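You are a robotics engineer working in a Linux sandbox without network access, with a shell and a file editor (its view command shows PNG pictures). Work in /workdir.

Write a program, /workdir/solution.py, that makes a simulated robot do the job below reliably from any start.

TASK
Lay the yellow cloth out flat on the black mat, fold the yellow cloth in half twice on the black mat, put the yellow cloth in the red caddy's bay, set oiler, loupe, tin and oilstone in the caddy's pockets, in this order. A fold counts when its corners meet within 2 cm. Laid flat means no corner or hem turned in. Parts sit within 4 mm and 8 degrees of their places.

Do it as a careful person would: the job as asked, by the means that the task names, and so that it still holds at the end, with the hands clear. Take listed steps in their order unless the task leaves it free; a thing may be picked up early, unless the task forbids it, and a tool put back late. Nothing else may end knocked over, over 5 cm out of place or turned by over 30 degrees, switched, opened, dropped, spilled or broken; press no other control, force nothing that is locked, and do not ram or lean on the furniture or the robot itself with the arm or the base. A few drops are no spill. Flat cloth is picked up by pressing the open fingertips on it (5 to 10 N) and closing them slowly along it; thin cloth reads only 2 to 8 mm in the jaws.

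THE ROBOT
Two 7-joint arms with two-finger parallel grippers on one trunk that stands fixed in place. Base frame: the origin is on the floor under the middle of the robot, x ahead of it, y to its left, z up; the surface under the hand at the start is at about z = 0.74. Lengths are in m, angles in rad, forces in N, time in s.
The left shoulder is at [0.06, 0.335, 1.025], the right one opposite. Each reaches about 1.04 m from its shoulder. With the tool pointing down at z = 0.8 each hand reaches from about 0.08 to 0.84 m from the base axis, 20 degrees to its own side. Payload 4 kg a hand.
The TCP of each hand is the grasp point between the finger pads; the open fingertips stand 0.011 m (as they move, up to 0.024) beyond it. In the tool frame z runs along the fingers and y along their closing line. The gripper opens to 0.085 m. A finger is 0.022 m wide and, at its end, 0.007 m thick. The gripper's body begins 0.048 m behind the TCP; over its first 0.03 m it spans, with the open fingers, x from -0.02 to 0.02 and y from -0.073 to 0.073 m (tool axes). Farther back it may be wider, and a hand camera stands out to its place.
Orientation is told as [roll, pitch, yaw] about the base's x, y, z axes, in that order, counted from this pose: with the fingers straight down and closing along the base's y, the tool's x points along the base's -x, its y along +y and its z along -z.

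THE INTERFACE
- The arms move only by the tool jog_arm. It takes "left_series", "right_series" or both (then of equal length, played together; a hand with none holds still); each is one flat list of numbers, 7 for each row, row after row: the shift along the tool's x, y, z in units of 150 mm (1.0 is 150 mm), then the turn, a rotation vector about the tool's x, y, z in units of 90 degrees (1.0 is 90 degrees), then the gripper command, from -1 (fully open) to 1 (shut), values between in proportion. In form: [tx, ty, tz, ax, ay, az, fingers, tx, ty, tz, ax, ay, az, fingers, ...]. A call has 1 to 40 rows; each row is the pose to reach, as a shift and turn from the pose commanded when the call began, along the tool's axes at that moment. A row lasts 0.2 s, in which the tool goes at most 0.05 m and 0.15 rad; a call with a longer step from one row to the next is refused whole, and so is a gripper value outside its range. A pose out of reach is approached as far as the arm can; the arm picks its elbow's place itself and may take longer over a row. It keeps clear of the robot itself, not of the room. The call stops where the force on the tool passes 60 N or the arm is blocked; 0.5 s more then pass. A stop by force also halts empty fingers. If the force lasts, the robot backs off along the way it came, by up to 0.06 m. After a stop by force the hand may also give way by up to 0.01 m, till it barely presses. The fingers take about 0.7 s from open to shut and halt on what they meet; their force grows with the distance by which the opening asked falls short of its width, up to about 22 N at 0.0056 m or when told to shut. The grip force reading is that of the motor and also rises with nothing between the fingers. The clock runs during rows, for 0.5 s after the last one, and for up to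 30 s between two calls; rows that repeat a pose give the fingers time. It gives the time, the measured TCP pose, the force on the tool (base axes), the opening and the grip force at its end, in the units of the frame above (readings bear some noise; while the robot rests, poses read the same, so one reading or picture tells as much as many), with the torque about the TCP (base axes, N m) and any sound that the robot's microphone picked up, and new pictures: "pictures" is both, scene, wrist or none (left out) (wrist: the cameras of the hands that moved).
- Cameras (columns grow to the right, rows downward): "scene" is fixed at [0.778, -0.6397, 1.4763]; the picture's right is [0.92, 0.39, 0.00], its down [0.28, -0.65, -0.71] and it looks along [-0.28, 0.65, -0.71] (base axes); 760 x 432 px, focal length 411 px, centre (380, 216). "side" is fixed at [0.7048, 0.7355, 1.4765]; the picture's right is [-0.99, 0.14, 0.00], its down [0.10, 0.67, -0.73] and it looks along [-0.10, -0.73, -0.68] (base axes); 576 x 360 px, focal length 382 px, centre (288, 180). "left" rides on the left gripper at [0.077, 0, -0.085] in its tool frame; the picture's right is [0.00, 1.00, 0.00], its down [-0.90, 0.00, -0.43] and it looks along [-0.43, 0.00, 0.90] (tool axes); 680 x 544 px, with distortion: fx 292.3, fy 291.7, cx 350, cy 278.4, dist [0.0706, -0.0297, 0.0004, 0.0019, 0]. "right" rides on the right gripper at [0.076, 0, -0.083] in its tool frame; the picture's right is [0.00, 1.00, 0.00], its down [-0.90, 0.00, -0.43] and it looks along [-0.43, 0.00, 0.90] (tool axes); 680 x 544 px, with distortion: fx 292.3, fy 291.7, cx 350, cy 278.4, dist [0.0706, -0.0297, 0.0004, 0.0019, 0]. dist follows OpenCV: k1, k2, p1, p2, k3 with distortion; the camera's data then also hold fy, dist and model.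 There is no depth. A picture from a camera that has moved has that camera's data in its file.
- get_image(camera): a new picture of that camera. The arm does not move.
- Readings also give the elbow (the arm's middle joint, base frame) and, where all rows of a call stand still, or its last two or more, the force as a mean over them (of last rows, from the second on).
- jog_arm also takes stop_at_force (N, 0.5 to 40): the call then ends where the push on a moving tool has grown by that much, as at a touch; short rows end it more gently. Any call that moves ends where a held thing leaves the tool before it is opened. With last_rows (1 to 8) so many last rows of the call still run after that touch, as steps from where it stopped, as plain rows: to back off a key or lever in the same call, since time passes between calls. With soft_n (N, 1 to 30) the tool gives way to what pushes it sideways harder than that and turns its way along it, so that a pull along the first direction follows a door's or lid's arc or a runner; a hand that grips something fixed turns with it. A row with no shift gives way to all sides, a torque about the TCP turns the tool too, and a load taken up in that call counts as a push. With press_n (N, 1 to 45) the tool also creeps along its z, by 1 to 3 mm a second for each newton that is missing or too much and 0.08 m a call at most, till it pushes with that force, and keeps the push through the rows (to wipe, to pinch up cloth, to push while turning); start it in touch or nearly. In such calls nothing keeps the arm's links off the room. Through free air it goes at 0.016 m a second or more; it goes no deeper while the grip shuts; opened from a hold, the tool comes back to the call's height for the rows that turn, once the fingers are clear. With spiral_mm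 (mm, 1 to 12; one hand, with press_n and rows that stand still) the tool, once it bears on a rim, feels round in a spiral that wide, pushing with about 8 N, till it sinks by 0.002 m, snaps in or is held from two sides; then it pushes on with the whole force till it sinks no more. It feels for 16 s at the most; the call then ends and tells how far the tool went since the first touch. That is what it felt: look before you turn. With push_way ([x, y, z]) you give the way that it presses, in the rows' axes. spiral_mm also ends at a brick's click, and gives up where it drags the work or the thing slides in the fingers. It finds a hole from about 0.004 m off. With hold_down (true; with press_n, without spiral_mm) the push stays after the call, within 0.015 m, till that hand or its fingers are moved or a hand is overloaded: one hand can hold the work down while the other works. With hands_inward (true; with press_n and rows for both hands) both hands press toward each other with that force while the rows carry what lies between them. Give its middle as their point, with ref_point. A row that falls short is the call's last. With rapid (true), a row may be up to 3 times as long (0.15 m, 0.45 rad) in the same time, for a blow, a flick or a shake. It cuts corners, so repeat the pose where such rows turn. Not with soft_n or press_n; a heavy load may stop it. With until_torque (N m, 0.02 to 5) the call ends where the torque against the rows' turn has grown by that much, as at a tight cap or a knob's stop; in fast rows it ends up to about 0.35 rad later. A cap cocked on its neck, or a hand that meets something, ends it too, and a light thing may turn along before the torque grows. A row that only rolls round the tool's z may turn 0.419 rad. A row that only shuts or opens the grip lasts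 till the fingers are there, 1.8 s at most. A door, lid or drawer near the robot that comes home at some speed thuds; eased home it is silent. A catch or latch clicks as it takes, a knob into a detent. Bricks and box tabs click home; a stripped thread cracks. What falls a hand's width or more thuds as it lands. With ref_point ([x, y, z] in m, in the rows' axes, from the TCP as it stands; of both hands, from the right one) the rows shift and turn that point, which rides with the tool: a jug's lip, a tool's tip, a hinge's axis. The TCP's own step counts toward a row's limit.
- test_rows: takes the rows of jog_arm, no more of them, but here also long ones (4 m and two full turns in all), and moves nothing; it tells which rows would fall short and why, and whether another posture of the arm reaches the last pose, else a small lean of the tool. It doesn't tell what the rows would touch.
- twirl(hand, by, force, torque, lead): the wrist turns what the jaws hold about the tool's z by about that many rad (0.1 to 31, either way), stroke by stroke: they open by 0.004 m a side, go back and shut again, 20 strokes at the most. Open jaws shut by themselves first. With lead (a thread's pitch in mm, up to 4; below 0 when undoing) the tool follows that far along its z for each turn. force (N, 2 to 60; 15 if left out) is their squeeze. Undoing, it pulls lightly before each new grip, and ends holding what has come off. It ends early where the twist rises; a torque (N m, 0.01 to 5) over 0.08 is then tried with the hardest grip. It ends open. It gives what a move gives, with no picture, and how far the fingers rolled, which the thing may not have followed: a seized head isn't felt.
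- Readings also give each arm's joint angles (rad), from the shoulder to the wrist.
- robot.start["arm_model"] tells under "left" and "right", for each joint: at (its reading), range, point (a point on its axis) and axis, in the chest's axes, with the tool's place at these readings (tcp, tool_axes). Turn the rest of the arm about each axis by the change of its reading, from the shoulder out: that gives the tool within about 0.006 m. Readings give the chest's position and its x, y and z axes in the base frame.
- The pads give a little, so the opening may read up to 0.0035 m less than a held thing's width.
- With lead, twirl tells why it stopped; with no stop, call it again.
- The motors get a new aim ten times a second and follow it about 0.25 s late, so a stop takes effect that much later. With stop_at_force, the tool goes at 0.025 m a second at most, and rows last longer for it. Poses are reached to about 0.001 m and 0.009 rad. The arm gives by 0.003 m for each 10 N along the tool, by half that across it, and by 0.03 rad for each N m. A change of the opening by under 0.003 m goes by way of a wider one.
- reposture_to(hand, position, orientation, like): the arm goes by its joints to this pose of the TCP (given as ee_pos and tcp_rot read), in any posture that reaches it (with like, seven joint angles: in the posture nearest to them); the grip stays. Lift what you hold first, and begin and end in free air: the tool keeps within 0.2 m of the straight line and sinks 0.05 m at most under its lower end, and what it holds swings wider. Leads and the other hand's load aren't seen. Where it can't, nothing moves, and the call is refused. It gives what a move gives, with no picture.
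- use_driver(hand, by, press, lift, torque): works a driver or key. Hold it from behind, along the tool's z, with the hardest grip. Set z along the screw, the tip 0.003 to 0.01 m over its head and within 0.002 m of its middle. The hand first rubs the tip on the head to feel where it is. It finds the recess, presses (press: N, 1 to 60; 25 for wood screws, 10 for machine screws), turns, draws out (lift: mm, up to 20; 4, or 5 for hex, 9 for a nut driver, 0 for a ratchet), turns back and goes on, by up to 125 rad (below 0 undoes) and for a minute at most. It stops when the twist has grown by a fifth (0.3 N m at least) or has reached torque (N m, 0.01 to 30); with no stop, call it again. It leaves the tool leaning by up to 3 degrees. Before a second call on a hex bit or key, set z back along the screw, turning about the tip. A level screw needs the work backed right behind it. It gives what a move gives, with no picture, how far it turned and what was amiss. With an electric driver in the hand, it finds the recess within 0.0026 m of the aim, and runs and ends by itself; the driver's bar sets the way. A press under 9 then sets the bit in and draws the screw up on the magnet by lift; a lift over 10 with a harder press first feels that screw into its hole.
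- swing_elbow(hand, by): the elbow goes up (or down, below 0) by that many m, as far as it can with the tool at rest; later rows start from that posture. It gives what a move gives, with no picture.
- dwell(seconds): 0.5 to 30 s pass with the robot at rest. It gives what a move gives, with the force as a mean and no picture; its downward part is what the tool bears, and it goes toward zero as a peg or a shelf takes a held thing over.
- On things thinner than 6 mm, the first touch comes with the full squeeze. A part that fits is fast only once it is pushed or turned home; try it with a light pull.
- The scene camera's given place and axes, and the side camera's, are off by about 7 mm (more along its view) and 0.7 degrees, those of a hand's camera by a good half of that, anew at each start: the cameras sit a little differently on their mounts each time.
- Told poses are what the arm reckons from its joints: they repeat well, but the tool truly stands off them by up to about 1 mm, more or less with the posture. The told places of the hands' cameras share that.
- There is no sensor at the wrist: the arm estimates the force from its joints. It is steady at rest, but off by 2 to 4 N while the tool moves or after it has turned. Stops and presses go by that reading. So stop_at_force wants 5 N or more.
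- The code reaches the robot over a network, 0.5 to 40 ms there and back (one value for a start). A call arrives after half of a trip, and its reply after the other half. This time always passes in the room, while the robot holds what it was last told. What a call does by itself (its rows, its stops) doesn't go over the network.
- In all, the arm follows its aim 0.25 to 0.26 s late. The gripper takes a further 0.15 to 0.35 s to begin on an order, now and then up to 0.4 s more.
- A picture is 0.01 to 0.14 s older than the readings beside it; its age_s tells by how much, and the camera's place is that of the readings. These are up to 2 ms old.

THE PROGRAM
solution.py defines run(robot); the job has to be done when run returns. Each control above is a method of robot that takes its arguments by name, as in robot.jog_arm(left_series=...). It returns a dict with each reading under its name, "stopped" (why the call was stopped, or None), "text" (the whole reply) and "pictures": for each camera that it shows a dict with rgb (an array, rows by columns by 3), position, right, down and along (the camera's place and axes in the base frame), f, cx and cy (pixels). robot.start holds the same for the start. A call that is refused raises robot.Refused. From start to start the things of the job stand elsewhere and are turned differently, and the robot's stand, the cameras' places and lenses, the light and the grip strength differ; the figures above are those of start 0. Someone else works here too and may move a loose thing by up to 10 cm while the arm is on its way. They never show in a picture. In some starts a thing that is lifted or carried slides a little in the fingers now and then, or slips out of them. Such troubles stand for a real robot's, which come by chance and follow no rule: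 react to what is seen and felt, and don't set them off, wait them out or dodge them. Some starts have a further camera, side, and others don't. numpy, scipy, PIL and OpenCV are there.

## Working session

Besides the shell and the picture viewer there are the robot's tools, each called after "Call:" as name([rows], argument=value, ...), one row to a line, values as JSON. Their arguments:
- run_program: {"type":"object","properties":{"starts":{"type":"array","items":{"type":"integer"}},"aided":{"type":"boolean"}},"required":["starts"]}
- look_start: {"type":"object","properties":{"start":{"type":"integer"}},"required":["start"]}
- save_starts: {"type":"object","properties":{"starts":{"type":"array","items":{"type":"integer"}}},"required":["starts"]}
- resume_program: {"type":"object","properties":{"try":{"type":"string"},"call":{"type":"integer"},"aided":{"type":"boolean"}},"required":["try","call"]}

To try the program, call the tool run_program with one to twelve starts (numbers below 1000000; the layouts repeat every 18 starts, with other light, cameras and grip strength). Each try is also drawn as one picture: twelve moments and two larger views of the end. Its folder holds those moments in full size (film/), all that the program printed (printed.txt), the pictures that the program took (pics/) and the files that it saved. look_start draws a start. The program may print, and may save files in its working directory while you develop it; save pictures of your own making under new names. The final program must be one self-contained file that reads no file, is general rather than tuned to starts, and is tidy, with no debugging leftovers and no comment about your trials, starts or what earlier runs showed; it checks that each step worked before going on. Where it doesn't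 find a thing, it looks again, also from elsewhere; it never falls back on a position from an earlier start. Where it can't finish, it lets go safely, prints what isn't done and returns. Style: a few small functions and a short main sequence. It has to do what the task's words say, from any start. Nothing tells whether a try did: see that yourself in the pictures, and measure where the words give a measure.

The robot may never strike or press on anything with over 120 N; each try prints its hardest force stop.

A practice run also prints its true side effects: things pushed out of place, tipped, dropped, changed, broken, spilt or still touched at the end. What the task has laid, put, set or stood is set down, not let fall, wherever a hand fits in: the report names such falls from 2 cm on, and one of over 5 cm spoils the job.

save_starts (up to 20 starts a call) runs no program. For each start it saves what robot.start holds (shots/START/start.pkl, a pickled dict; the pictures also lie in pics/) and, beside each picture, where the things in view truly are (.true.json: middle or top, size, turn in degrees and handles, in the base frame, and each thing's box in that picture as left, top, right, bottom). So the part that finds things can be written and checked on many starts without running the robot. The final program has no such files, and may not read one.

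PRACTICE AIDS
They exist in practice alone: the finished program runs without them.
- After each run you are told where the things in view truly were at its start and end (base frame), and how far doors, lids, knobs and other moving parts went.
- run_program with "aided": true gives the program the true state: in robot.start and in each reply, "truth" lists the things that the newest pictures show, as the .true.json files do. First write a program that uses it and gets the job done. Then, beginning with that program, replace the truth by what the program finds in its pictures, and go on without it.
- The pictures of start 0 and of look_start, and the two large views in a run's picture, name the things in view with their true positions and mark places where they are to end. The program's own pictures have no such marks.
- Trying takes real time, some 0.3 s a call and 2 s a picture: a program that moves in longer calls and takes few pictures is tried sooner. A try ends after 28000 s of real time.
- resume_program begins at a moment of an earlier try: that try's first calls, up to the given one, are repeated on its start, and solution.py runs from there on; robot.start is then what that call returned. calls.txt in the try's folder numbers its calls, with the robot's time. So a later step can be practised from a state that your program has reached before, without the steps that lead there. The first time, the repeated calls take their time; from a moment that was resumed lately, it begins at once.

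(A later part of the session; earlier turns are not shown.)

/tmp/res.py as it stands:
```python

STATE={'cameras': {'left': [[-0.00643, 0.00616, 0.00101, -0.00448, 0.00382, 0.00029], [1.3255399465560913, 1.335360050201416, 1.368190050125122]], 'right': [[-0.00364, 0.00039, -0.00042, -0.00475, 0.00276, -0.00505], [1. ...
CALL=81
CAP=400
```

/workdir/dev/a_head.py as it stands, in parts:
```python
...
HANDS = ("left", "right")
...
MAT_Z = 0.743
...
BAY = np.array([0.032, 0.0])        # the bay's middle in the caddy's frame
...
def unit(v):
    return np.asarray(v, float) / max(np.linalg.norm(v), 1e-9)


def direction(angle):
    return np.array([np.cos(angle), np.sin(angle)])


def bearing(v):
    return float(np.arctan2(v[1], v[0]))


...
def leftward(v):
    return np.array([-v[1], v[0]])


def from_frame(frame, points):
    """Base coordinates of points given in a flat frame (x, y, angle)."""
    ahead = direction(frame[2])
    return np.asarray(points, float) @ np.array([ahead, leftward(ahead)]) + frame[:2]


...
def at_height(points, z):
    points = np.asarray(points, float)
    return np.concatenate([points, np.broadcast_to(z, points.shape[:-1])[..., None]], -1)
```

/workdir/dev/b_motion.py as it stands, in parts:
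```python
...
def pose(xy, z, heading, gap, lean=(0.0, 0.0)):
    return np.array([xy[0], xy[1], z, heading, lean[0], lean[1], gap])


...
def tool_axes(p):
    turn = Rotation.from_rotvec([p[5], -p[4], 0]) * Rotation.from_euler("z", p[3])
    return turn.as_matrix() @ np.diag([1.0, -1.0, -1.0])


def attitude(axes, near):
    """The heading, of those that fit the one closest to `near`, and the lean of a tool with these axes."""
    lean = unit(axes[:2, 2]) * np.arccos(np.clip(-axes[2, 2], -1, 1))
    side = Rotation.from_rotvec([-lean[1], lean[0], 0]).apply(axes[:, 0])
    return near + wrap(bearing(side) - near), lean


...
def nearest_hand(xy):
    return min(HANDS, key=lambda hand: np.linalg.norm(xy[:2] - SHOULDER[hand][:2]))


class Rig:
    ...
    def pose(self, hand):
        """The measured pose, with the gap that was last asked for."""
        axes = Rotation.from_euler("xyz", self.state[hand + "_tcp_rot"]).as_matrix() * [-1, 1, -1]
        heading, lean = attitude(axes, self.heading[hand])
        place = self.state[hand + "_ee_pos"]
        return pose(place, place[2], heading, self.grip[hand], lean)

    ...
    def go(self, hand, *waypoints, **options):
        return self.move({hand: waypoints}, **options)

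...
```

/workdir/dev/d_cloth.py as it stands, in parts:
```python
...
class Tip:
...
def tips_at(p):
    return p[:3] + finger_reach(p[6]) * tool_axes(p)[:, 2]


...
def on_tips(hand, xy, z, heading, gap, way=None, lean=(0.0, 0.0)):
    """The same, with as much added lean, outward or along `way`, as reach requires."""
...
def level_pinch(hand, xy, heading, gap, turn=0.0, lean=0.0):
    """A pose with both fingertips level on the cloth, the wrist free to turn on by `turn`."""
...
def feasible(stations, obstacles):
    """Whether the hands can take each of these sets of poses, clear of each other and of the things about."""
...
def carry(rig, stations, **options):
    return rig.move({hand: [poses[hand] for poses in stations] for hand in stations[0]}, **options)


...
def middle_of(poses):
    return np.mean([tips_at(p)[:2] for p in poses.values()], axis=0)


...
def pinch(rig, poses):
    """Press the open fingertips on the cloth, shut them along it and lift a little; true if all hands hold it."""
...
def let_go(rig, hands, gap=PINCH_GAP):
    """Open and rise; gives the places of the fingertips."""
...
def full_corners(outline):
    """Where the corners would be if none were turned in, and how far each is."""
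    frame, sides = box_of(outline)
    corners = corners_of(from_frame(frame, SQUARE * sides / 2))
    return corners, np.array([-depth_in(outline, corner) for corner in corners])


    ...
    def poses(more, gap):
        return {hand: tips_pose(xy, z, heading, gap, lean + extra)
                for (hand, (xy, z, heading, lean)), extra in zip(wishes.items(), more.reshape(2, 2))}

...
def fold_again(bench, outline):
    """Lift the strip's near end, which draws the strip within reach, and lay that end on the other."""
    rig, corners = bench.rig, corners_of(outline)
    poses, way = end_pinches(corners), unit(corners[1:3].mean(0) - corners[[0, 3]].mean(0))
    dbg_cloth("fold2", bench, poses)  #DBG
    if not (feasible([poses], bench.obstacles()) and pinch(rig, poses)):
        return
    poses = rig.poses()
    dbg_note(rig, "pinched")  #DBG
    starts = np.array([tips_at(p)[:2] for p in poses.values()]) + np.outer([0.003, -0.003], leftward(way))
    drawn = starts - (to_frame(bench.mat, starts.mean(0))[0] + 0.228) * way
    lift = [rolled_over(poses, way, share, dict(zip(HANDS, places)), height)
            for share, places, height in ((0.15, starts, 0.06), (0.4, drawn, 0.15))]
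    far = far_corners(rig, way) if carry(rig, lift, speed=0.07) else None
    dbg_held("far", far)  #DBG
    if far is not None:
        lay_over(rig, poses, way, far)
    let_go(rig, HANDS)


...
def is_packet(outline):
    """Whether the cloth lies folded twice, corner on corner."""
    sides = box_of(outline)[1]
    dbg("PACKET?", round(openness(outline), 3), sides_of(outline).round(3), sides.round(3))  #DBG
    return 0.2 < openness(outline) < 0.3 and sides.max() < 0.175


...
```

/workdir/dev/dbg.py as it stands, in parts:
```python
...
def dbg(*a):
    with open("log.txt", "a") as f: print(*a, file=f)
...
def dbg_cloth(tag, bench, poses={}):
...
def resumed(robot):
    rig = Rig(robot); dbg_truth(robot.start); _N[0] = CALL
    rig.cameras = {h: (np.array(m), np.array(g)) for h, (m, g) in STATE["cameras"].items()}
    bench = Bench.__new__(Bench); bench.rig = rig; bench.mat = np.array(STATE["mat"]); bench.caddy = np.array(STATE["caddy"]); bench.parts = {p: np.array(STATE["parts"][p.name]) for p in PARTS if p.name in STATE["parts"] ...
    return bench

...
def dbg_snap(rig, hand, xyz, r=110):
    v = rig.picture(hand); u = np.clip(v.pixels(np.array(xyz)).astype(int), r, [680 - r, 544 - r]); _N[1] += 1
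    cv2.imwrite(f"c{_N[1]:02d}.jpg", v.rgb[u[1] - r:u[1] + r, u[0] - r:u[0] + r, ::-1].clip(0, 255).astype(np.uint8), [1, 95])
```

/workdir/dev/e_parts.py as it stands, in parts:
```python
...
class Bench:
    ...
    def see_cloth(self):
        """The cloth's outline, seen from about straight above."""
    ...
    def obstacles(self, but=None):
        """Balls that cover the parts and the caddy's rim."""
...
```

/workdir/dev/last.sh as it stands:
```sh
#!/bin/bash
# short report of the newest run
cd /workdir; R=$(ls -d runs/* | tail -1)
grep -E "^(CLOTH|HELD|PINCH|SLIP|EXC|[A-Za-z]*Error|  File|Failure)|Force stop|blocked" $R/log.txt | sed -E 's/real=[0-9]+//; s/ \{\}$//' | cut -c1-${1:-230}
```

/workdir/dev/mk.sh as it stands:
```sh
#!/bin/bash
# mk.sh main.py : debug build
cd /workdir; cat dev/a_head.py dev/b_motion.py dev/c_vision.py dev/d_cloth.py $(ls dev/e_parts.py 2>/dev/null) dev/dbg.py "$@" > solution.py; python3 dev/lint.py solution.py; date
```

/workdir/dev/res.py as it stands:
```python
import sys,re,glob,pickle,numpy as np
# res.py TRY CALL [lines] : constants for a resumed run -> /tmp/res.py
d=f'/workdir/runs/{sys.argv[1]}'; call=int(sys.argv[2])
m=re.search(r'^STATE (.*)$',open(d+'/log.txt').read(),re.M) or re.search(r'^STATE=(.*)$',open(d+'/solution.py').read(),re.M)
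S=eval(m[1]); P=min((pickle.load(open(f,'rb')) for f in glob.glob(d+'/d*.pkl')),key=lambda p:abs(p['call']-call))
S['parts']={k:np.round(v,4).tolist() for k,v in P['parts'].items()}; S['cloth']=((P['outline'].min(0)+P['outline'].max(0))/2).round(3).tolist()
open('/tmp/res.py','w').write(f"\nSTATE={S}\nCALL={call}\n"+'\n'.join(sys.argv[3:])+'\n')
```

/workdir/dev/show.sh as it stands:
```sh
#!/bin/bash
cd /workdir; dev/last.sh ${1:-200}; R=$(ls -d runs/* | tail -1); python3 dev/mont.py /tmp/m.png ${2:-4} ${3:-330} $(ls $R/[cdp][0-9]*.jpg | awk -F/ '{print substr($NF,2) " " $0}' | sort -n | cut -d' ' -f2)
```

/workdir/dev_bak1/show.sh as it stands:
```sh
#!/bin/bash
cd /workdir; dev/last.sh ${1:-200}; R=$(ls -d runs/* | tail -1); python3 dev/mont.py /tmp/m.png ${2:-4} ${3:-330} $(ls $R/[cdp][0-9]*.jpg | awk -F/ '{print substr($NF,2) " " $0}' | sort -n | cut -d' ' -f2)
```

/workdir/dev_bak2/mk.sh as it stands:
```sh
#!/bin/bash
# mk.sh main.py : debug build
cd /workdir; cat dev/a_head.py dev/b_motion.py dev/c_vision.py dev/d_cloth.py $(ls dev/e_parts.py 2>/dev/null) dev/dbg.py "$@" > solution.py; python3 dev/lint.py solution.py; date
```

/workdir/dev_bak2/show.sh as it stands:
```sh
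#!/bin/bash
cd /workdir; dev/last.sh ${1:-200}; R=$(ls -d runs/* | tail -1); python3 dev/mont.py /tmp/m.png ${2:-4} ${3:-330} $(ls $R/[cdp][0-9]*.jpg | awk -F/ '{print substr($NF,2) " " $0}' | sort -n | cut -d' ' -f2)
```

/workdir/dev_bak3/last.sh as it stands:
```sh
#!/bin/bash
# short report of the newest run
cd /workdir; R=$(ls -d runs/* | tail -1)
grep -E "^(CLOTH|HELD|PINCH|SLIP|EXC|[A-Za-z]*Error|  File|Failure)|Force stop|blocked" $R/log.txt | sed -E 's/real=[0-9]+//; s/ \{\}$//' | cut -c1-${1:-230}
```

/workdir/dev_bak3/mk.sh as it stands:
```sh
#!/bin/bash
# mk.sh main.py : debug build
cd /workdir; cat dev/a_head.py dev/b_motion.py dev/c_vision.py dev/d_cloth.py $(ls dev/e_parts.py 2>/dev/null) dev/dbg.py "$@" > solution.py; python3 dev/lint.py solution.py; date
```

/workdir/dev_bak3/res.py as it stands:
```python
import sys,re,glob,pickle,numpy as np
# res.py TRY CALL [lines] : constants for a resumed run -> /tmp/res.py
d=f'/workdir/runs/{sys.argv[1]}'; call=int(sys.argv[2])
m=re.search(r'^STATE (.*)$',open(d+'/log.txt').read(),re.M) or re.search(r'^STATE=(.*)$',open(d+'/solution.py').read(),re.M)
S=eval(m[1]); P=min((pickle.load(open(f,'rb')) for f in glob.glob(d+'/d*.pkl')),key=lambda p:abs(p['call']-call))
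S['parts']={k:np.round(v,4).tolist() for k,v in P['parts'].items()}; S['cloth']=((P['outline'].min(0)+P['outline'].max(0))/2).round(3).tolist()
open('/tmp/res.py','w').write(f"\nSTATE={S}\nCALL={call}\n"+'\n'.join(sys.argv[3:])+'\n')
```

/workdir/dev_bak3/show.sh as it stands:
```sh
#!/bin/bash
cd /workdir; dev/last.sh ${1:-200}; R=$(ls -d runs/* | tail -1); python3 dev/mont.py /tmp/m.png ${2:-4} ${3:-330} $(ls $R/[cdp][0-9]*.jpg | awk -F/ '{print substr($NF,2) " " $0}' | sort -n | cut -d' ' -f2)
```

View /tmp/m.png

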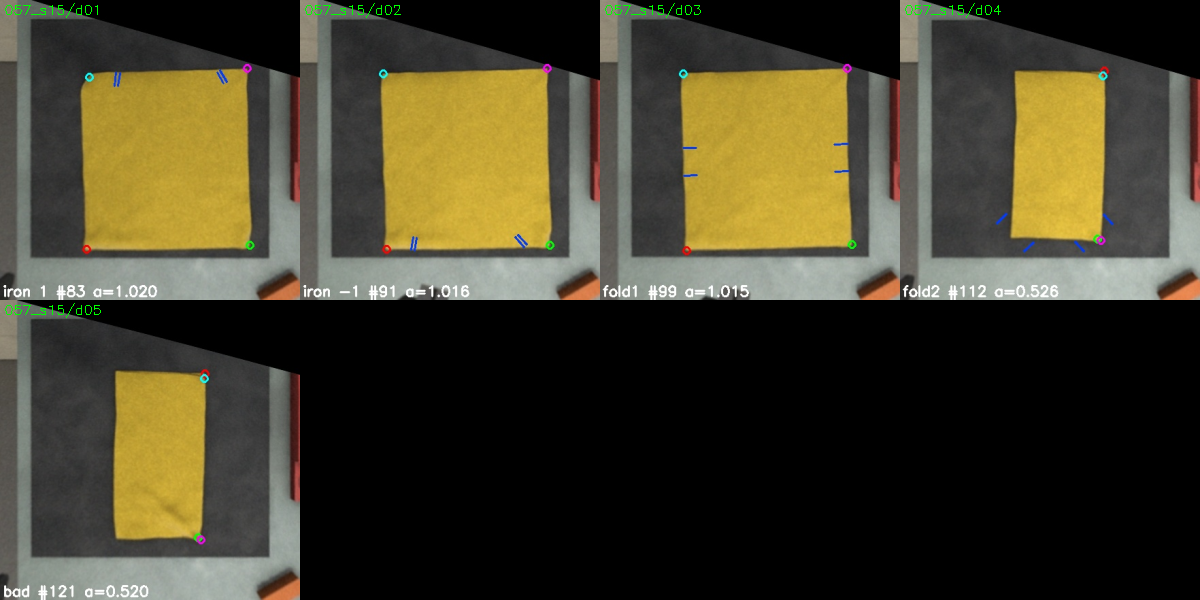

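```bash
cd /workdir; grep -B5 "PINCH FAILED" runs/057_start15/log.txt | sed -E "s/'push_way[^}]*//; s/real=\S+//" | cut -c1-260; for r in 049_start1 049_start2 049_start3 052_start1; do grep -A8 "CLOTH fold2" runs/$r/log.txt | grep -E "CLOTH|press_n" | grep -v stopped | sed -E "s/'push_way[^}]*//; s/real=\S+//" | cut -c1-220; done
```

```text
  #113 t=251.7   | r [0.502, 0.114, 0.883, 0.766, 0.502, 0.481] gap=0.0603 F=[-0.2, -1.3, -1.2] | l [0.505, 0.263, 0.886, -0.807, 0.488, -0.507] gap=0.0599 F=[0.2, -1.1, -1.0]
  #114 t=253.2   | l [0.502, 0.262, 0.82, -0.808, 0.479, -0.508] gap=0.0599 F=[-0.9, -0.3, -0.3] | r [0.503, 0.114, 0.82, 0.766, 0.502, 0.481] gap=0.0603 F=[0.6, -2.6, 0.3]
  #115 t=255.6  {'stop_at_force': 10} | l [0.504, 0.263, 0.771, -0.799, 0.484, -0.503] gap=0.0599 F=[1.6, -1.4, 1.0] | r [0.502, 0.114, 0.771, 0.764, 0.504, 0.487] gap=0.0599 F=[-0.3, 0.2, -0.4]
  #116 t=260.6  {'press_n': 9, } | l [0.499, 0.262, 0.768, -0.814, 0.482, -0.517] gap=0.0352 F=[1.7, -0.1, -1.3] | r [0.501, 0.115, 0.768, 0.77, 0.513, 0.497] gap=0.0348 F=[-0.1, 0.1, 0.0] stopped in row 10 (left hand): the held thing left the tool; the comman
  #117 t=270.9  {'press_n': 9, } | l [0.5, 0.263, 0.768, -0.81, 0.489, -0.508] gap=0.0 F=[-1.7, -3.1, 9.0] | r [0.503, 0.113, 0.768, 0.764, 0.511, 0.489] gap=0.0019 F=[2.5, -0.8, 8.9]
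PINCH FAILED
CLOTH fold2 [[0.778, 0.053, 0.745], [0.503, 0.064, 0.746], [0.502, 0.053, 0.744], [0.777, 0.046, 0.745]] 0.51 0.76 hems [0.275, 0.011, 0.275, 0.007] spread 0.276 #94
  #101 t=235.4  {'press_n': 9, } | l [0.501, 0.2, 0.768, -0.822, 0.483, -0.517] gap=0.0023 F=[-2.5, -0.6, 9.4] | r [0.503, 0.055, 0.768, 0.762, 0.515, 0.489] gap=0.0023 F=[-1.2, -0.5, 8.5]
CLOTH fold2 [[0.792, 0.068, 0.751], [0.79, 0.07, 0.749], [0.492, 0.083, 0.747], [0.496, 0.068, 0.744]] 0.5 0.758 hems [0.003, 0.298, 0.016, 0.296] spread 0.3 #121
  #126 t=317.8  {'press_n': 9, } | l [0.488, 0.206, 0.768, -0.8, 0.496, -0.506] gap=0.0016 F=[-1.1, 0.9, 8.4] | r [0.496, 0.076, 0.768, 0.785, 0.505, 0.502] gap=0.002 F=[-1.0, -0.3, 9.0]
CLOTH fold2 [[0.546, 0.013, 0.749], [0.549, 0.031, 0.746], [0.843, 0.027, 0.757], [0.837, 0.012, 0.764]] 0.51 0.764 hems [0.018, 0.294, 0.016, 0.291] spread 0.297 #163
  #168 t=393.5  {'press_n': 9, } | l [0.543, 0.152, 0.768, -0.797, 0.494, -0.503] gap=0.002 F=[-0.5, -1.1, 7.8] | r [0.547, 0.016, 0.768, 0.774, 0.509, 0.497] gap=0.0016 F=[-1.4, 1.7, 8.7]
CLOTH fold2 [[0.778, 0.053, 0.745], [0.503, 0.064, 0.746], [0.502, 0.053, 0.744], [0.777, 0.046, 0.745]] 0.51 0.76 hems [0.275, 0.011, 0.275, 0.007] spread 0.276 #96
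  #104 t=235.6  {'press_n': 9, } | l [0.501, 0.198, 0.768, -0.821, 0.482, -0.515] gap=0.0016 F=[-0.6, -1.7, 9.2] | r [0.506, 0.064, 0.768, 0.756, 0.521, 0.491] gap=0.0027 F=[-1.4, 2.3, 8.9]
```

```bash
cd /workdir; cat > dev/e28.py <<'E'

def end_pinches(corners):
    along = bearing(corners[1:3].mean(0) - corners[[0, 3]].mean(0))
    grips = ("left", corners[3], along - np.pi / 4, DM), ("right", corners[0], along + np.pi / 4, DK)
    return {hand: level_pinch(hand, corner + depth * direction(inward), inward, 0.06, lean=0.7) for hand, corner, inward, depth in grips}

_note = dbg_note
def dbg_note(rig, tag):
    _note(rig, tag + str([p[3:6].round(2).tolist() for p in rig.poses().values()]) * (tag == "before left")); dbg_snap(rig, "left", tips_at(rig.pose("right")), 120); dbg_snap(rig, "right", tips_at(rig.pose("right")), 120)

@guarded
def run(robot):
    bench = resumed(robot); rig = bench.rig
    fold_again(bench, bench.see_cloth()); is_packet(bench.see_cloth()); dbg_cloth("end", bench)
E
head -3 runs/057_start15/calls.txt | cut -c1-100; grep -nE "^ *1(09|10|11|12)" runs/057_start15/calls.txt | cut -c1-100;  python3 dev/res.py 057_start15 111 "DM=0.008; DK=0.011"; dev/mk.sh /tmp/res.py dev/e28.py
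```

```text
1 2.8 s jog_arm
2 6.5 s jog_arm
3 9.3 s jog_arm
109:109 243.4 s jog_arm
110:110 245.7 s jog_arm
111:111 248.2 s jog_arm
112:112 248.2 s get_image
unused: ['put_cloth_away', 'set_part', 'dbg_bench']
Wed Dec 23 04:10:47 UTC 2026
```

Call:
resume_program(try="057_start15", call=111, aided=true)

```text
start 15: the program ran to its end; ended at 302 s after 38 calls; force stops 0; side effects: none; picture: runs/058_start15/film.png
truly, at the start (base frame, m): yellow cloth middle [0.35, -0.057, 0.756], its own corners [[0.268, -0.088, 0.741], [0.335, -0.007, 0.741], [0.388, -0.027, 0.777], [0.31, -0.157, 0.742]], 25% lying open; black mat top [0.67, 0.195, 0.743], turned -90.0 degrees; red caddy's bay top [0.732, -0.16, 0.744], turned -90.0 degrees; black loupe middle [0.272, -0.116, 0.76], turned 148.0 degrees; small oiler middle [0.511, -0.274, 0.799], turned -48.0 degrees; marking blue tin middle [0.49, -0.125, 0.756], turned -164.0 degrees; orange oilstone middle [0.419, -0.019, 0.752], turned -60.0 degrees; red caddy middle [0.7, -0.16, 0.755], turned -90.0 degrees; blue lead middle [0.562, -0.425, 0.746]; blue plug middle [0.682, -0.383, 0.751], turned -90.0 degrees; blue plug middle [0.682, -0.467, 0.751], turned -90.0 degrees
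truly, at the end (base frame, m): yellow cloth middle [0.542, 0.164, 0.748], its own corners [[0.597, 0.093, 0.744], [0.578, 0.081, 0.752], [0.6, 0.076, 0.75], [0.592, 0.093, 0.747]], 28% lying open; black mat top [0.67, 0.195, 0.743], turned -90.0 degrees; red caddy's bay top [0.732, -0.16, 0.744], turned -90.0 degrees; black loupe middle [0.271, -0.116, 0.76], turned 148.0 degrees; small oiler middle [0.511, -0.274, 0.799], turned -48.0 degrees; marking blue tin middle [0.49, -0.125, 0.756], turned -164.0 degrees; orange oilstone middle [0.419, -0.019, 0.752], turned -60.0 degrees; red caddy middle [0.7, -0.16, 0.755], turned -90.0 degrees; blue lead middle [0.562, -0.425, 0.746]; blue plug middle [0.682, -0.383, 0.751], turned -90.0 degrees; blue plug middle [0.682, -0.467, 0.751], turned -90.0 degrees
truly, parts that move: door lever turns from 0 (shut) to 40 (open) degrees: -0 at the start, -0 to -0 on the way, -0 at the end
```

```bash
cd /workdir; dev/show.sh 220 5 260
```

```text
CLOTH fold2 [[0.782, 0.105, 0.744], [0.503, 0.117, 0.748], [0.501, 0.111, 0.749], [0.771, 0.109, 0.761]] 0.5 0.761 hems [0.279, 0.006, 0.27, 0.012] spread 0.281 #113
HELD pinched [[517, 249, 24], [513, 125, 20]] [[775, 104, 2], [506, 119, 18], [502, 115, 18], [763, 106, 17]]
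HELD far [[614, 238], [598, 96]] [[597, 93, 2], [432, 119, 158], [427, 114, 158], [586, 97, 17]]
HELD before left[[0.4, -0.35, -1.0], [-0.44, -0.31, 1.0]] [[576, 227, 52], [565, 112, 52]] [[597, 93, 2], [561, 110, 58], [557, 107, 64], [586, 96, 17]]
HELD before right [[578, 227, 62], [565, 112, 52]] [[597, 93, 1], [561, 110, 58], [557, 107, 64], [586, 96, 17]]
HELD opened [[578, 227, 61], [569, 126, 62]] [[597, 93, 1], [578, 81, 9], [600, 76, 7], [592, 93, 4]]
CLOTH end [[0.597, 0.093, 0.744], [0.578, 0.081, 0.752], [0.6, 0.076, 0.75], [0.592, 0.093, 0.747]] 0.28 0.764 hems [0.022, 0.023, 0.019, 0.005] spread 0.023 #149
```

View /tmp/m.png

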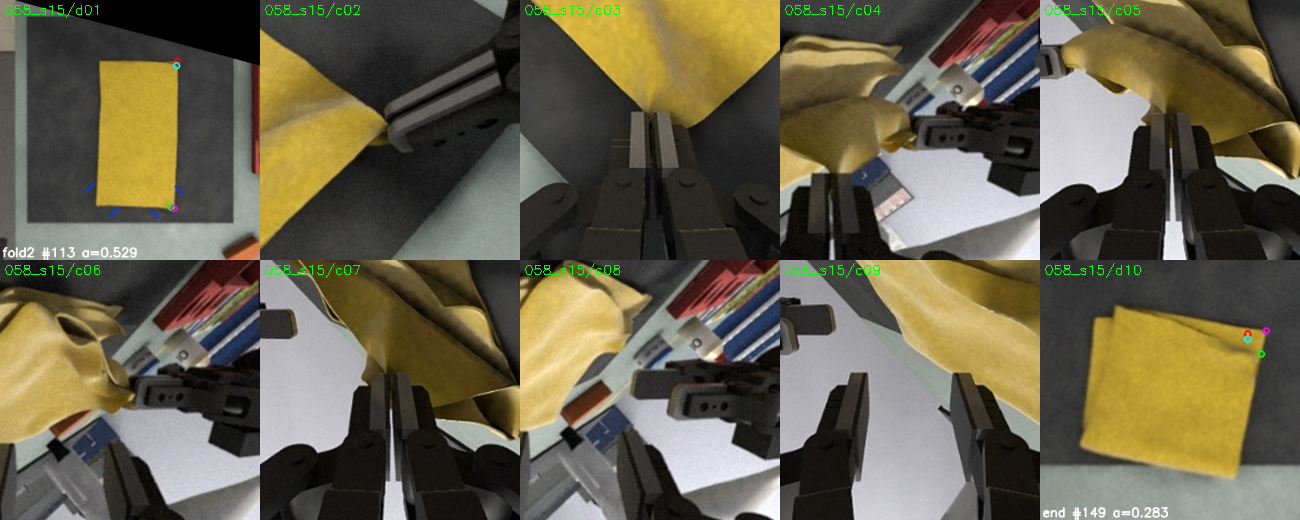

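```bash
cd /workdir; grep -h -B7 "pulled" runs/02[345]*/log.txt | grep -E "^(CLOTH|HELD)" | cut -c1-200; grep -h -E "^PULL=|PULL *=" runs/02[345]*/solution.py | cut -c1-200; grep -hE "^(CLOTH|HELD)" runs/025*/log.txt | cut -c1-200; sed -n '/^def drag/,/^@/p' runs/025*/solution.py; for r in 043 044 045 046; do echo $r;  grep -hE "^(CLOTH|HELD)" runs/${r}*/log.txt | cut -c1-170 | tail -9; done
```

```text
HELD feasible 0.029164124370339828 [np.True_, np.True_]
CLOTH half [[0.609, 0.263, 0.744], [0.611, 0.257, 0.744], [0.609, -0.037, 0.744], [0.61, -0.031, 0.746]] 0.49 0.76 hems [0.006, 0.294, 0.006, 0.294] {}
HELD pulled tip [0, 0, -743] [[609, 262, 3], [611, 257, 3], [609, -37, 2], [609, -30, 4]] spread 299
BIAS1=0.001; BIAS2=0.001; PULL=0; STEPS=STEPS[:2]; PATH2=PATH2[2:]
BIAS1=0.001; BIAS2=0.001; PULL=0.008; PATH2=PATH2[2:]
HELD before [[666, 220, 7], [656, 213, 14], [662, -79, 1], [667, -73, 1]]
HELD pressed tip [0, 0, -743] [[662, 217, 9], [651, 210, 14], [658, -76, 1], [662, -70, 1]] spread 293
HELD centre drag [[660, 217, 9], [648, 210, 15], [658, -76, 1], [661, -70, 1]]
HELD pressed tip [0, 0, -743] [[650, 217, 11], [638, 210, 15], [649, -78, 1], [652, -71, 2]] spread 295
HELD two-hand drag [[648, 218, 10], [637, 211, 15], [646, -78, 1], [650, -72, 1]]
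HELD pressed tip [0, 0, -743] [[661, 217, 3], [657, 211, 1], [655, -78, 1], [658, -72, 1]] spread 295
HELD back [[659, 218, 4], [656, 211, 4], [655, -78, 1], [657, -72, 1]]
HELD P3 left tip [651, 209, 27] [[-7, -7, 31], [-8, -7, 43], [3, -287, 2], [12, -273, 1]] spread 283
HELD P3 right tip [643, -61, 27] [[22, 262, 2], [16, 256, 14], [5, -6, 48], [7, -7, 48]] spread 273
CLOTH end [[0.664, 0.201, 0.745], [0.658, 0.195, 0.757], [0.649, -0.082, 0.747], [0.65, -0.082, 0.754]] 0.48 0.766 hems [0.015, 0.277, 0.007, 0.283] {}
def drag(rig, poses, shift, force=6):
    touch_down(rig, poses)
    rig.play({h: [changed(rig.pose(h), shift=t * shift) for t in (0, 0, 0, 0, 0, 0, 0.2, 0.4, 0.6, 0.8, 1, 1)] for h in poses}, press_n=force)
    probe(rig, "pressed")
    rise(rig, poses, 0.02, 0.1)

@guarded
043
HELD pinched tip [506, 68, 24] [[275, -78, 1], [274, -68, 8], [-12, -61, 18], [-13, -63, 18]] xy spread 288
HELD corners [[493.0, 5.0], [790.0, -0.0], [793.0, 123.0], [498.0, 127.0]] [[506.0, 118.0, 768.0], [506.0, 18.0, 766.0]] [0.0035, 0.0027]
HELD top tip [506, 69, 158] [[195, -78, 1], [195, -69, 8], [-14, -65, 158], [-14, -67, 159]] xy spread 209
HELD far [[720.0, 117.0], [704.0, 1.0]]
HELD (1, 0.04, 1)0[-4.3, 2.3] tip [666, 59, 49] [[35, -68, 1], [35, -59, 8], [-9, -67, 60], [-11, -69, 61]] xy spread 47
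HELD (1, 0.04, 1, 0.035)0[-0.6, -0.9] tip [0, 0, -743] [[700, -13, 1], [701, 0, 5], [686, -12, 22], [700, -10, 17]] xy spread 19
HELD end open 0.26 top 0.773 tip [0, 0, -743] [[700, -13, 1], [701, 0, 5], [686, -12, 22], [700, -10, 17]] xy spread 19
044
HELD (1, 0.04, 1, 0.035)0[-0.4, -1.9] tip [0, 0, -743] [[703, -28, 1], [704, -12, 4], [681, -53, 14], [691, -57, 15]] xy spread 47
HELD end open 0.29 top 0.766 tip [0, 0, -743] [[703, -28, 1], [704, -12, 4], [681, -53, 14], [691, -57, 15]] xy spread 47
HELD corner [ 0.69278031 -0.05549899] [ 0.685 -0.044  0.76  -1.02   0.    -0.     0.07 ]
HELD pinched 0.0023 tip [687, -43, 16] [[11, 13, 4], [17, 32, 8], [-3, 4, 42], [1, -2, 36]] xy spread 37
HELD (-0.06, 0.11, 0.07, 0, 0) tip [671, -150, 70] [[30, 111, 1], [33, 136, 1], [-3, 4, 95], [1, -2, 89]] xy spread 141
HELD (-0.04, 0.0, 0.06, 0, 0) tip [692, -260, 60] [[14, 194, 1], [6, 222, 2], [-2, 4, 86], [1, -2, 79]] xy spread 224
HELD (0.06, -0.075, 0.008, 0, 0) tip [791, -335, 8] [[-185, 201, 8], [-171, 215, 2], [-4, 4, 34], [0, -2, 28]] xy spread 276
HELD (0.06, -0.075, 0.008, 0, 0.036) tip [0, 0, -743] [[606, -134, 8], [620, -120, 2], [777, -340, 33], [786, -347, 14]] xy spread 281
HELD end open 0.4 top 0.778 tip [0, 0, -743] [[606, -134, 8], [620, -120, 2], [774, -343, 27], [785, -348, 13]] xy spread 281
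045
HELD corners [[494.0, 3.0], [789.0, -1.0], [792.0, 123.0], [497.0, 126.0]] [[506.0, 117.0, 768.0], [506.0, 21.0, 766.0]] [0.0023, 0.002]
HELD far [[719.0, 116.0], [701.0, -3.0]]
HELD w -0.002 T [4.9, 7.8, 6.1] tip [670, 59, 51] [[30, -69, 1], [30, -59, 8], [-16, -55, 64], [-16, -58, 65]] xy spread 48
HELD M free tip [666, 5, 50] [[34, -15, 1], [34, -5, 8], [-11, -4, 63], [-12, -7, 64]] xy spread 46
HELD end open 0.27 top 0.777 tip [0, 0, -743] [[700, -14, 1], [700, -1, 5], [685, -24, 16], [692, -29, 19]] xy spread 29
046
HELD w -0.006 T [2.9, 1.5, -0.5, -1.0] tip [669, 62, 50] [[21, -69, 1], [23, -58, 8], [-18, -43, 60], [-14, -49, 62]] xy spread 46
HELD end open 0.26 top 0.773 tip [0, 0, -743] [[690, -11, 1], [692, 2, 4], [683, -9, 20], [690, -15, 16]] xy spread 17
HELD corner [ 0.69056678 -0.01468532] [ 0.683 -0.003  0.76  -0.975  0.    -0.     0.07 ]
HELD pinched 0.0027 tip [682, -2, 15] [[2, -2, 16], [-1, 2, 23], [-2, 3, 55], [2, -2, 47]] xy spread 6
HELD (-0.06, 0.11, 0.07, 0, 0) tip [673, -150, 71] [[1, -2, 72], [-2, 3, 79], [-3, 3, 111], [1, -2, 103]] xy spread 6
HELD (-0.04, 0.0, 0.06, 0, 0) tip [692, -260, 61] [[2, -2, 62], [-1, 3, 69], [-2, 4, 101], [2, -2, 93]] xy spread 7
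HELD (0.06, -0.075, 0.008, 0, 0) tip [792, -335, 8] [[1, -2, 9], [-2, 3, 16], [-5, 4, 48], [-1, -2, 40]] xy spread 8
HELD (0.06, -0.075, 0.008, 0, 0.036) tip [0, 0, -743] [[794, -330, 8], [793, -328, 16], [788, -335, 49], [788, -335, 46]] xy spread 8
HELD end open 0.24 top 0.789 tip [0, 0, -743] [[794, -330, 8], [793, -328, 16], [793, -333, 46], [794, -341, 39]] xy spread 13
```

```bash
cd /workdir; cat > dev/e29.py <<'E'

def stow(bench, outline):
    rig, corners, hand = bench.rig, full_corners(outline)[0], nearest_hand(bench.caddy)
    inward = unit(corners[0] - corners[2])
    poses = {hand: level_pinch(hand, corners[2] + DEPTH * inward, bearing(inward), 0.085, -1.6)}
    dbg_cloth("stow", bench, poses)
    if not (feasible([poses], bench.obstacles()) and pinch(rig, poses)):
        return
    dbg_note(rig, "pinched"); dbg_snap(rig, "scene", tips_at(rig.pose(hand)), 70)
    p = poses[hand]
    for x, y, height, heading, gap in ROUTE:
        rig.go(hand, on_tips(hand, from_frame(bench.caddy, BAY + [x, y]), MAT_Z + height, p[3] + heading - 0.785, gap), speed=0.08)
        dbg_note(rig, f"{x} {y}"); dbg_snap(rig, "scene", tips_at(rig.pose(hand)) + [0, 0.05, 0], 70)
    bench.cloth = let_go(rig, poses)[0] + [-0.06, 0.06]

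@guarded
def run(robot):
    bench = resumed(robot); rig = bench.rig
    stow(bench, bench.see_cloth()); is_packet(bench.see_cloth()); dbg_cloth("end", bench)
E
python3 dev/res.py 058_start15 148 "DEPTH=0.028; ROUTE=((-0.05,0.40,0.02,0.2,0),(0.0,0.35,0.02,-0.4,0),(0.01,0.27,0.02,-1.1,0),(-0.01,0.16,0.045,-1.6,0),(-0.025,0.05,0.045,-1.6,0),(0.02,-0.04,0.03,-1.1,0),(0.055,-0.075,0.008,-0.8,0))"; dev/mk.sh /tmp/res.py dev/e29.py
```

```text
unused: ['put_cloth_away', 'set_part', 'dbg_bench']
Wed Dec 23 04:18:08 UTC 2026
```

Call:
resume_program(try="058_start15", call=148, aided=true)

```text
start 15: the program ran to its end; ended at 336 s after 34 calls; force stops 0; side effects: none; picture: runs/059_start15/film.png
truly, at the start (base frame, m): yellow cloth middle [0.35, -0.057, 0.756], its own corners [[0.268, -0.088, 0.741], [0.335, -0.007, 0.741], [0.388, -0.027, 0.777], [0.31, -0.157, 0.742]], 25% lying open; black mat top [0.67, 0.195, 0.743], turned -90.0 degrees; red caddy's bay top [0.732, -0.16, 0.744], turned -90.0 degrees; black loupe middle [0.272, -0.116, 0.76], turned 148.0 degrees; small oiler middle [0.511, -0.274, 0.799], turned -48.0 degrees; marking blue tin middle [0.49, -0.125, 0.756], turned -164.0 degrees; orange oilstone middle [0.419, -0.019, 0.752], turned -60.0 degrees; red caddy middle [0.7, -0.16, 0.755], turned -90.0 degrees; blue lead middle [0.562, -0.425, 0.746]; blue plug middle [0.682, -0.383, 0.751], turned -90.0 degrees; blue plug middle [0.682, -0.467, 0.751], turned -90.0 degrees
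truly, at the end (base frame, m): yellow cloth middle [0.744, -0.15, 0.75], its own corners [[0.662, -0.185, 0.745], [0.663, -0.178, 0.754], [0.654, -0.195, 0.756], [0.659, -0.18, 0.752]], 26% lying open; black mat top [0.67, 0.195, 0.743], turned -90.0 degrees; red caddy's bay top [0.732, -0.16, 0.744], turned -90.0 degrees; black loupe middle [0.271, -0.116, 0.76], turned 148.0 degrees; small oiler middle [0.511, -0.274, 0.799], turned -48.0 degrees; marking blue tin middle [0.49, -0.125, 0.756], turned -164.0 degrees; orange oilstone middle [0.419, -0.019, 0.752], turned -60.0 degrees; red caddy middle [0.7, -0.16, 0.755], turned -90.0 degrees; blue plug middle [0.682, -0.383, 0.751], turned -90.0 degrees; blue lead middle [0.562, -0.425, 0.746]
```

```bash
cd /workdir; dev/show.sh 220 5 260
```

```text
CLOTH stow [[0.597, 0.093, 0.744], [0.578, 0.081, 0.752], [0.6, 0.076, 0.75], [0.592, 0.093, 0.747]] 0.28 0.764 hems [0.022, 0.023, 0.019, 0.005] spread 0.023 #150
HELD pinched [[451, 585, 245], [613, 227, 16]] [[597, 93, 1], [583, 89, 11], [605, 86, 13], [591, 93, 9]]
HELD -0.05 0.4 [[451, 585, 245], [682, 242, 25]] [[632, 118, 2], [618, 120, 13], [638, 112, 15], [625, 121, 11]]
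HELD 0.0 0.35 [[451, 585, 245], [733, 192, 25]] [[629, 112, 1], [617, 120, 12], [630, 103, 14], [624, 117, 10]]
HELD 0.01 0.27 [[451, 585, 245], [742, 111, 22]] [[613, 110, 1], [608, 124, 12], [608, 102, 13], [612, 117, 9]]
HELD -0.01 0.16 [[451, 585, 245], [722, 3, 47]] [[622, 75, 1], [628, 86, 10], [614, 70, 11], [625, 79, 8]]
HELD -0.025 0.05 [[451, 585, 245], [708, -109, 45]] [[624, -15, 6], [632, -6, 10], [614, -17, 12], [626, -9, 9]]
HELD 0.02 -0.04 [[451, 585, 245], [752, -198, 30]] [[644, -123, 2], [649, -117, 13], [637, -131, 18], [645, -118, 11]]
HELD 0.055 -0.075 [[451, 585, 245], [788, -234, 9]] [[662, -185, 2], [663, -177, 11], [653, -195, 12], [659, -180, 9]]
CLOTH end [[0.662, -0.185, 0.745], [0.663, -0.178, 0.754], [0.654, -0.195, 0.756], [0.659, -0.18, 0.752]] 0.26 0.773 hems [0.007, 0.019, 0.016, 0.006] spread 0.019 #182
```

View /tmp/m.png

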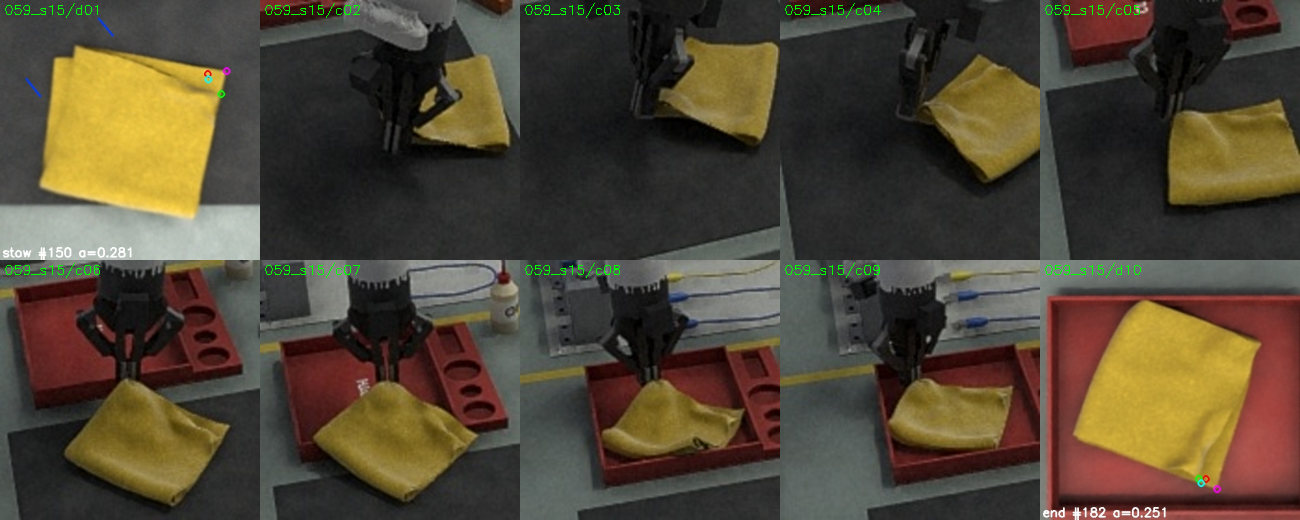

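```bash
cd /workdir; grep -h PULL runs/058*/log.txt runs/052*/log.txt runs/049*/log.txt | cut -c1-12,24-34 | tr '\n' ' '; cat > dev/e28.py <<'E'

def end_pinches(corners):
    along = bearing(corners[1:3].mean(0) - corners[[0, 3]].mean(0))
    grips = ("left", corners[3], along - np.pi / 4, DM), ("right", corners[0], along + np.pi / 4, DK)
    return {hand: level_pinch(hand, corner + depth * direction(inward), inward, 0.06, lean=0.7) for hand, corner, inward, depth in grips}

_note = dbg_note
def dbg_note(rig, tag):
    _note(rig, tag + str([p[3:6].round(2).tolist() for p in rig.poses().values()]) * (tag == "low"))
    if tag != "pinched": dbg_snap(rig, "left", tips_at(rig.pose("right")), 120); dbg_snap(rig, "scene", at_height(middle_of(rig.poses()), MAT_Z), 50)

def rolled_over(poses, way, share, places, height, gap=0.0):
    axis, result = at_height(leftward(way), 0.0), {}
    for hand, xy in places.items():
        axes = tool_axes(poses[hand])
        side = np.sign(axis @ axes[:, 2])
        splay = Rotation.from_rotvec(SPLAY * share * side * unit(np.cross(axes[:, 2], axis)))
        roll = Rotation.from_euler("z", ROLL * share ** 2 * side)
        turned = Rotation.from_rotvec(1.05 * share * axis) * splay * Rotation.from_matrix(axes) * roll
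        heading, lean = attitude(turned.as_matrix(), poses[hand][3])
        result[hand] = on_tips(hand, xy, MAT_Z + height, heading, gap, way, lean)
    return result

def lay_over(rig, poses, way, far):
    across, starts = unit(far[0] - far[1]), np.array([tips_at(rig.pose(hand))[:2] for hand in HANDS])
    width = np.linalg.norm(tips_at(poses["left"]) - tips_at(poses["right"])) - SHRINK
    ends = far.mean(0) + np.outer([width / 2, -width / 2], across)
    def station(back, share, height, gap=0.0, out=0.0):
        return rolled_over(poses, way, share, dict(zip(HANDS, ends + back * leftward(across) + np.outer([out, -out], across))), height, gap)
    carry(rig, [station(*s) for s in ((0.1, 0.75, 0.11), (0.04, 1, 0.055), (BACK, 1, LOW))], speed=0.07)
    dbg_note(rig, "low"); dbg("HELD F", rig.state["left_ft_force"], rig.state["right_ft_force"])
    carry(rig, [station(BACK, 1, LOW, gap) for gap in (0.008, 0.008, 0.016, 0.016)], speed=0.04)
    dbg_note(rig, "opened")
    carry(rig, [station(BACK - 0.025, 1, LOW, 0.016, 0.025)], speed=0.04)
    dbg_note(rig, "out")

@guarded
def run(robot):
    bench = resumed(robot); rig = bench.rig
    fold_again(bench, bench.see_cloth()); is_packet(bench.see_cloth()); dbg_cloth("end", bench)
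E
sed -i 's/\[0\] + 0.228) \* way/[0] + 0.21) * way/' dev/d_cloth.py
python3 dev/res.py 057_start15 111 "DM=0.008; DK=0.011; SPLAY=0.3; ROLL=0.8; SHRINK=0.008; BACK=0.008; LOW=0.008"; dev/mk.sh /tmp/res.py dev/e28.py
```

```text
PULL 2.67810 -0.2565133 PULL -0.25657 -0.673214 PULL 2.71627 -0.5852330 PULL -0.58529 -1.234959 PULL 0.82217 -1.2854309 PULL -1.28543 -1.505815 PULL 2.914611.614076343 PULL 1.61407 -1.3915166 PULL -1.39158 -1.536719 PULL -0.106428 -0.41254 unused: ['put_cloth_away', 'set_part', 'dbg_bench']
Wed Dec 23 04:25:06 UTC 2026
```

Call:
resume_program(try="057_start15", call=111, aided=true)

```text
start 15: the program ran to its end; ended at 292 s after 31 calls; force stops 0; side effects: none; picture: runs/060_start15/film.png
truly, at the start (base frame, m): yellow cloth middle [0.35, -0.057, 0.756], its own corners [[0.268, -0.088, 0.741], [0.335, -0.007, 0.741], [0.388, -0.027, 0.777], [0.31, -0.157, 0.742]], 25% lying open; black mat top [0.67, 0.195, 0.743], turned -90.0 degrees; red caddy's bay top [0.732, -0.16, 0.744], turned -90.0 degrees; black loupe middle [0.272, -0.116, 0.76], turned 148.0 degrees; small oiler middle [0.511, -0.274, 0.799], turned -48.0 degrees; marking blue tin middle [0.49, -0.125, 0.756], turned -164.0 degrees; orange oilstone middle [0.419, -0.019, 0.752], turned -60.0 degrees; red caddy middle [0.7, -0.16, 0.755], turned -90.0 degrees; blue lead middle [0.562, -0.425, 0.746]; blue plug middle [0.682, -0.383, 0.751], turned -90.0 degrees; blue plug middle [0.682, -0.467, 0.751], turned -90.0 degrees
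truly, at the end (base frame, m): yellow cloth middle [0.585, 0.186, 0.751], its own corners [[0.651, 0.111, 0.744], [0.516, 0.272, 0.745], [0.669, 0.102, 0.767], [0.643, 0.106, 0.747]], 30% lying open; black mat top [0.67, 0.195, 0.743], turned -90.0 degrees; red caddy's bay top [0.732, -0.16, 0.744], turned -90.0 degrees; black loupe middle [0.271, -0.116, 0.76], turned 148.0 degrees; small oiler middle [0.511, -0.274, 0.799], turned -48.0 degrees; marking blue tin middle [0.49, -0.125, 0.756], turned -164.0 degrees; orange oilstone middle [0.419, -0.019, 0.752], turned -60.0 degrees; red caddy middle [0.7, -0.16, 0.755], turned -90.0 degrees; blue lead middle [0.562, -0.425, 0.746]; blue plug middle [0.682, -0.383, 0.751], turned -90.0 degrees; blue plug middle [0.682, -0.467, 0.751], turned -90.0 degrees
```

```bash
cd /workdir; dev/show.sh 220 4 260
```

```text
CLOTH fold2 [[0.782, 0.105, 0.744], [0.503, 0.117, 0.748], [0.501, 0.111, 0.749], [0.771, 0.109, 0.761]] 0.5 0.761 hems [0.279, 0.006, 0.27, 0.012] spread 0.281 #113
HELD pinched [[516, 248, 25], [512, 126, 21]] [[780, 107, 2], [509, 126, 18], [501, 116, 18], [764, 107, 18]]
HELD far [[657, 249], [652, 114]] [[651, 111, 1], [468, 268, 18], [446, 116, 158], [634, 110, 18]]
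HELD low[[0.34, -0.38, -0.79], [-0.38, -0.32, 0.8]] [[648, 240, 18], [645, 122, 18]] [[651, 111, 1], [518, 272, 2], [637, 118, 29], [643, 106, 4]]
HELD F [-3.1, -1.5, 1.0] [1.8, 1.6, -1.6]
HELD opened [[649, 240, 22], [644, 125, 21]] [[651, 111, 1], [516, 271, 1], [628, 125, 30], [642, 106, 5]]
HELD out [[675, 263, 22], [668, 99, 22]] [[651, 111, 1], [516, 272, 2], [669, 102, 24], [643, 106, 4]]
CLOTH end [[0.651, 0.111, 0.744], [0.516, 0.272, 0.745], [0.669, 0.102, 0.767], [0.643, 0.106, 0.747]] 0.3 0.776 hems [0.21, 0.229, 0.026, 0.009] spread 0.229 #142
```

View /tmp/m.png

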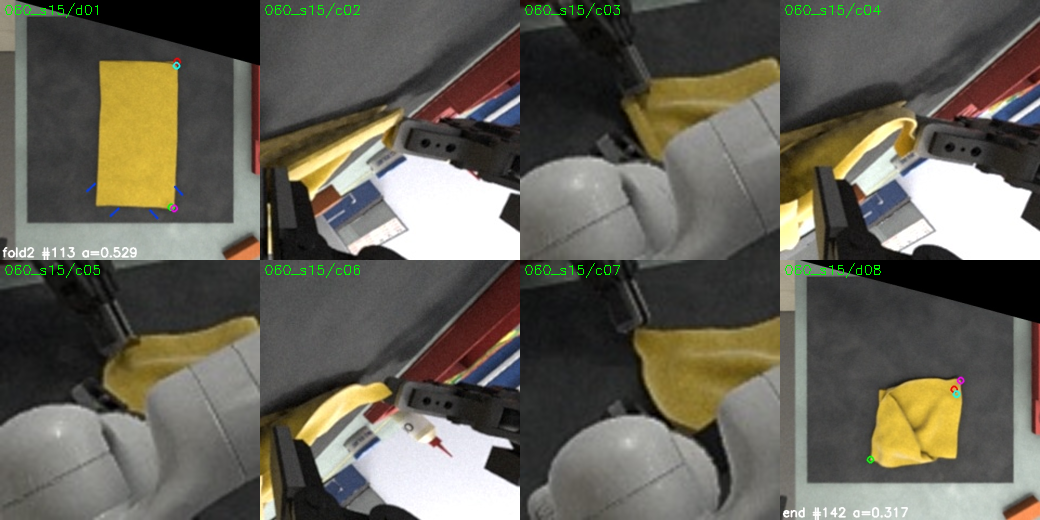

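```bash
cd /workdir; sed -i 's/    if tag != "pinched": dbg_snap.*/    dbg_snap(rig, "left", tips_at(rig.pose("right")), 80)/' dev/e28.py; python3 dev/res.py 057_start15 111 "DM=0.012; DK=0.019; SPLAY=0.3; ROLL=0.8; SHRINK=0.008; BACK=0.02; LOW=0.008"; dev/mk.sh /tmp/res.py dev/e28.py
```

```text
unused: ['put_cloth_away', 'set_part', 'dbg_bench']
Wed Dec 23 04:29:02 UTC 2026
```

Call:
resume_program(try="057_start15", call=111, aided=true)

```text
start 15: the program ran to its end; ended at 294 s after 29 calls; force stops 0; side effects: none; picture: runs/061_start15/film.png
truly, at the start (base frame, m): yellow cloth middle [0.35, -0.057, 0.756], its own corners [[0.268, -0.088, 0.741], [0.335, -0.007, 0.741], [0.388, -0.027, 0.777], [0.31, -0.157, 0.742]], 25% lying open; black mat top [0.67, 0.195, 0.743], turned -90.0 degrees; red caddy's bay top [0.732, -0.16, 0.744], turned -90.0 degrees; black loupe middle [0.272, -0.116, 0.76], turned 148.0 degrees; small oiler middle [0.511, -0.274, 0.799], turned -48.0 degrees; marking blue tin middle [0.49, -0.125, 0.756], turned -164.0 degrees; orange oilstone middle [0.419, -0.019, 0.752], turned -60.0 degrees; red caddy middle [0.7, -0.16, 0.755], turned -90.0 degrees; blue lead middle [0.562, -0.425, 0.746]; blue plug middle [0.682, -0.383, 0.751], turned -90.0 degrees; blue plug middle [0.682, -0.467, 0.751], turned -90.0 degrees
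truly, at the end (base frame, m): yellow cloth middle [0.578, 0.165, 0.751], its own corners [[0.63, 0.096, 0.744], [0.624, 0.1, 0.768], [0.634, 0.09, 0.786], [0.617, 0.092, 0.749]], 25% lying open; black mat top [0.67, 0.195, 0.743], turned -90.0 degrees; red caddy's bay top [0.732, -0.16, 0.744], turned -90.0 degrees; black loupe middle [0.271, -0.116, 0.76], turned 148.0 degrees; small oiler middle [0.511, -0.274, 0.799], turned -48.0 degrees; marking blue tin middle [0.49, -0.125, 0.756], turned -164.0 degrees; orange oilstone middle [0.419, -0.019, 0.752], turned -60.0 degrees; red caddy middle [0.7, -0.16, 0.755], turned -90.0 degrees; blue lead middle [0.562, -0.425, 0.746]; blue plug middle [0.682, -0.383, 0.751], turned -90.0 degrees; blue plug middle [0.682, -0.467, 0.751], turned -90.0 degrees
```

```bash
cd /workdir; dev/show.sh 220 6 220
```

```text
CLOTH fold2 [[0.782, 0.105, 0.744], [0.503, 0.117, 0.748], [0.501, 0.111, 0.749], [0.771, 0.109, 0.761]] 0.5 0.761 hems [0.279, 0.006, 0.27, 0.012] spread 0.281 #113
HELD pinched [[518, 244, 24], [518, 131, 21]] [[776, 105, 2], [509, 122, 19], [502, 114, 17], [757, 104, 17]]
HELD far [[645, 233], [632, 100]] [[630, 96, 2], [450, 122, 160], [441, 115, 159], [611, 95, 17]]
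HELD low[[0.35, -0.42, -0.79], [-0.37, -0.39, 0.81]] [[624, 223, 18], [613, 114, 17]] [[630, 96, 1], [609, 110, 28], [600, 108, 37], [617, 92, 5]]
HELD F [-2.3, -0.8, 2.8] [1.2, 2.2, 0.3]
HELD opened [[623, 220, 22], [614, 116, 22]] [[630, 96, 1], [598, 113, 35], [590, 112, 36], [616, 92, 8]]
HELD out [[651, 243, 22], [636, 89, 22]] [[630, 96, 1], [623, 102, 27], [628, 89, 43], [617, 92, 6]]
CLOTH end [[0.63, 0.096, 0.744], [0.624, 0.1, 0.768], [0.634, 0.09, 0.786], [0.617, 0.092, 0.749]] 0.25 0.786 hems [0.007, 0.014, 0.017, 0.014] spread 0.017 #140
```

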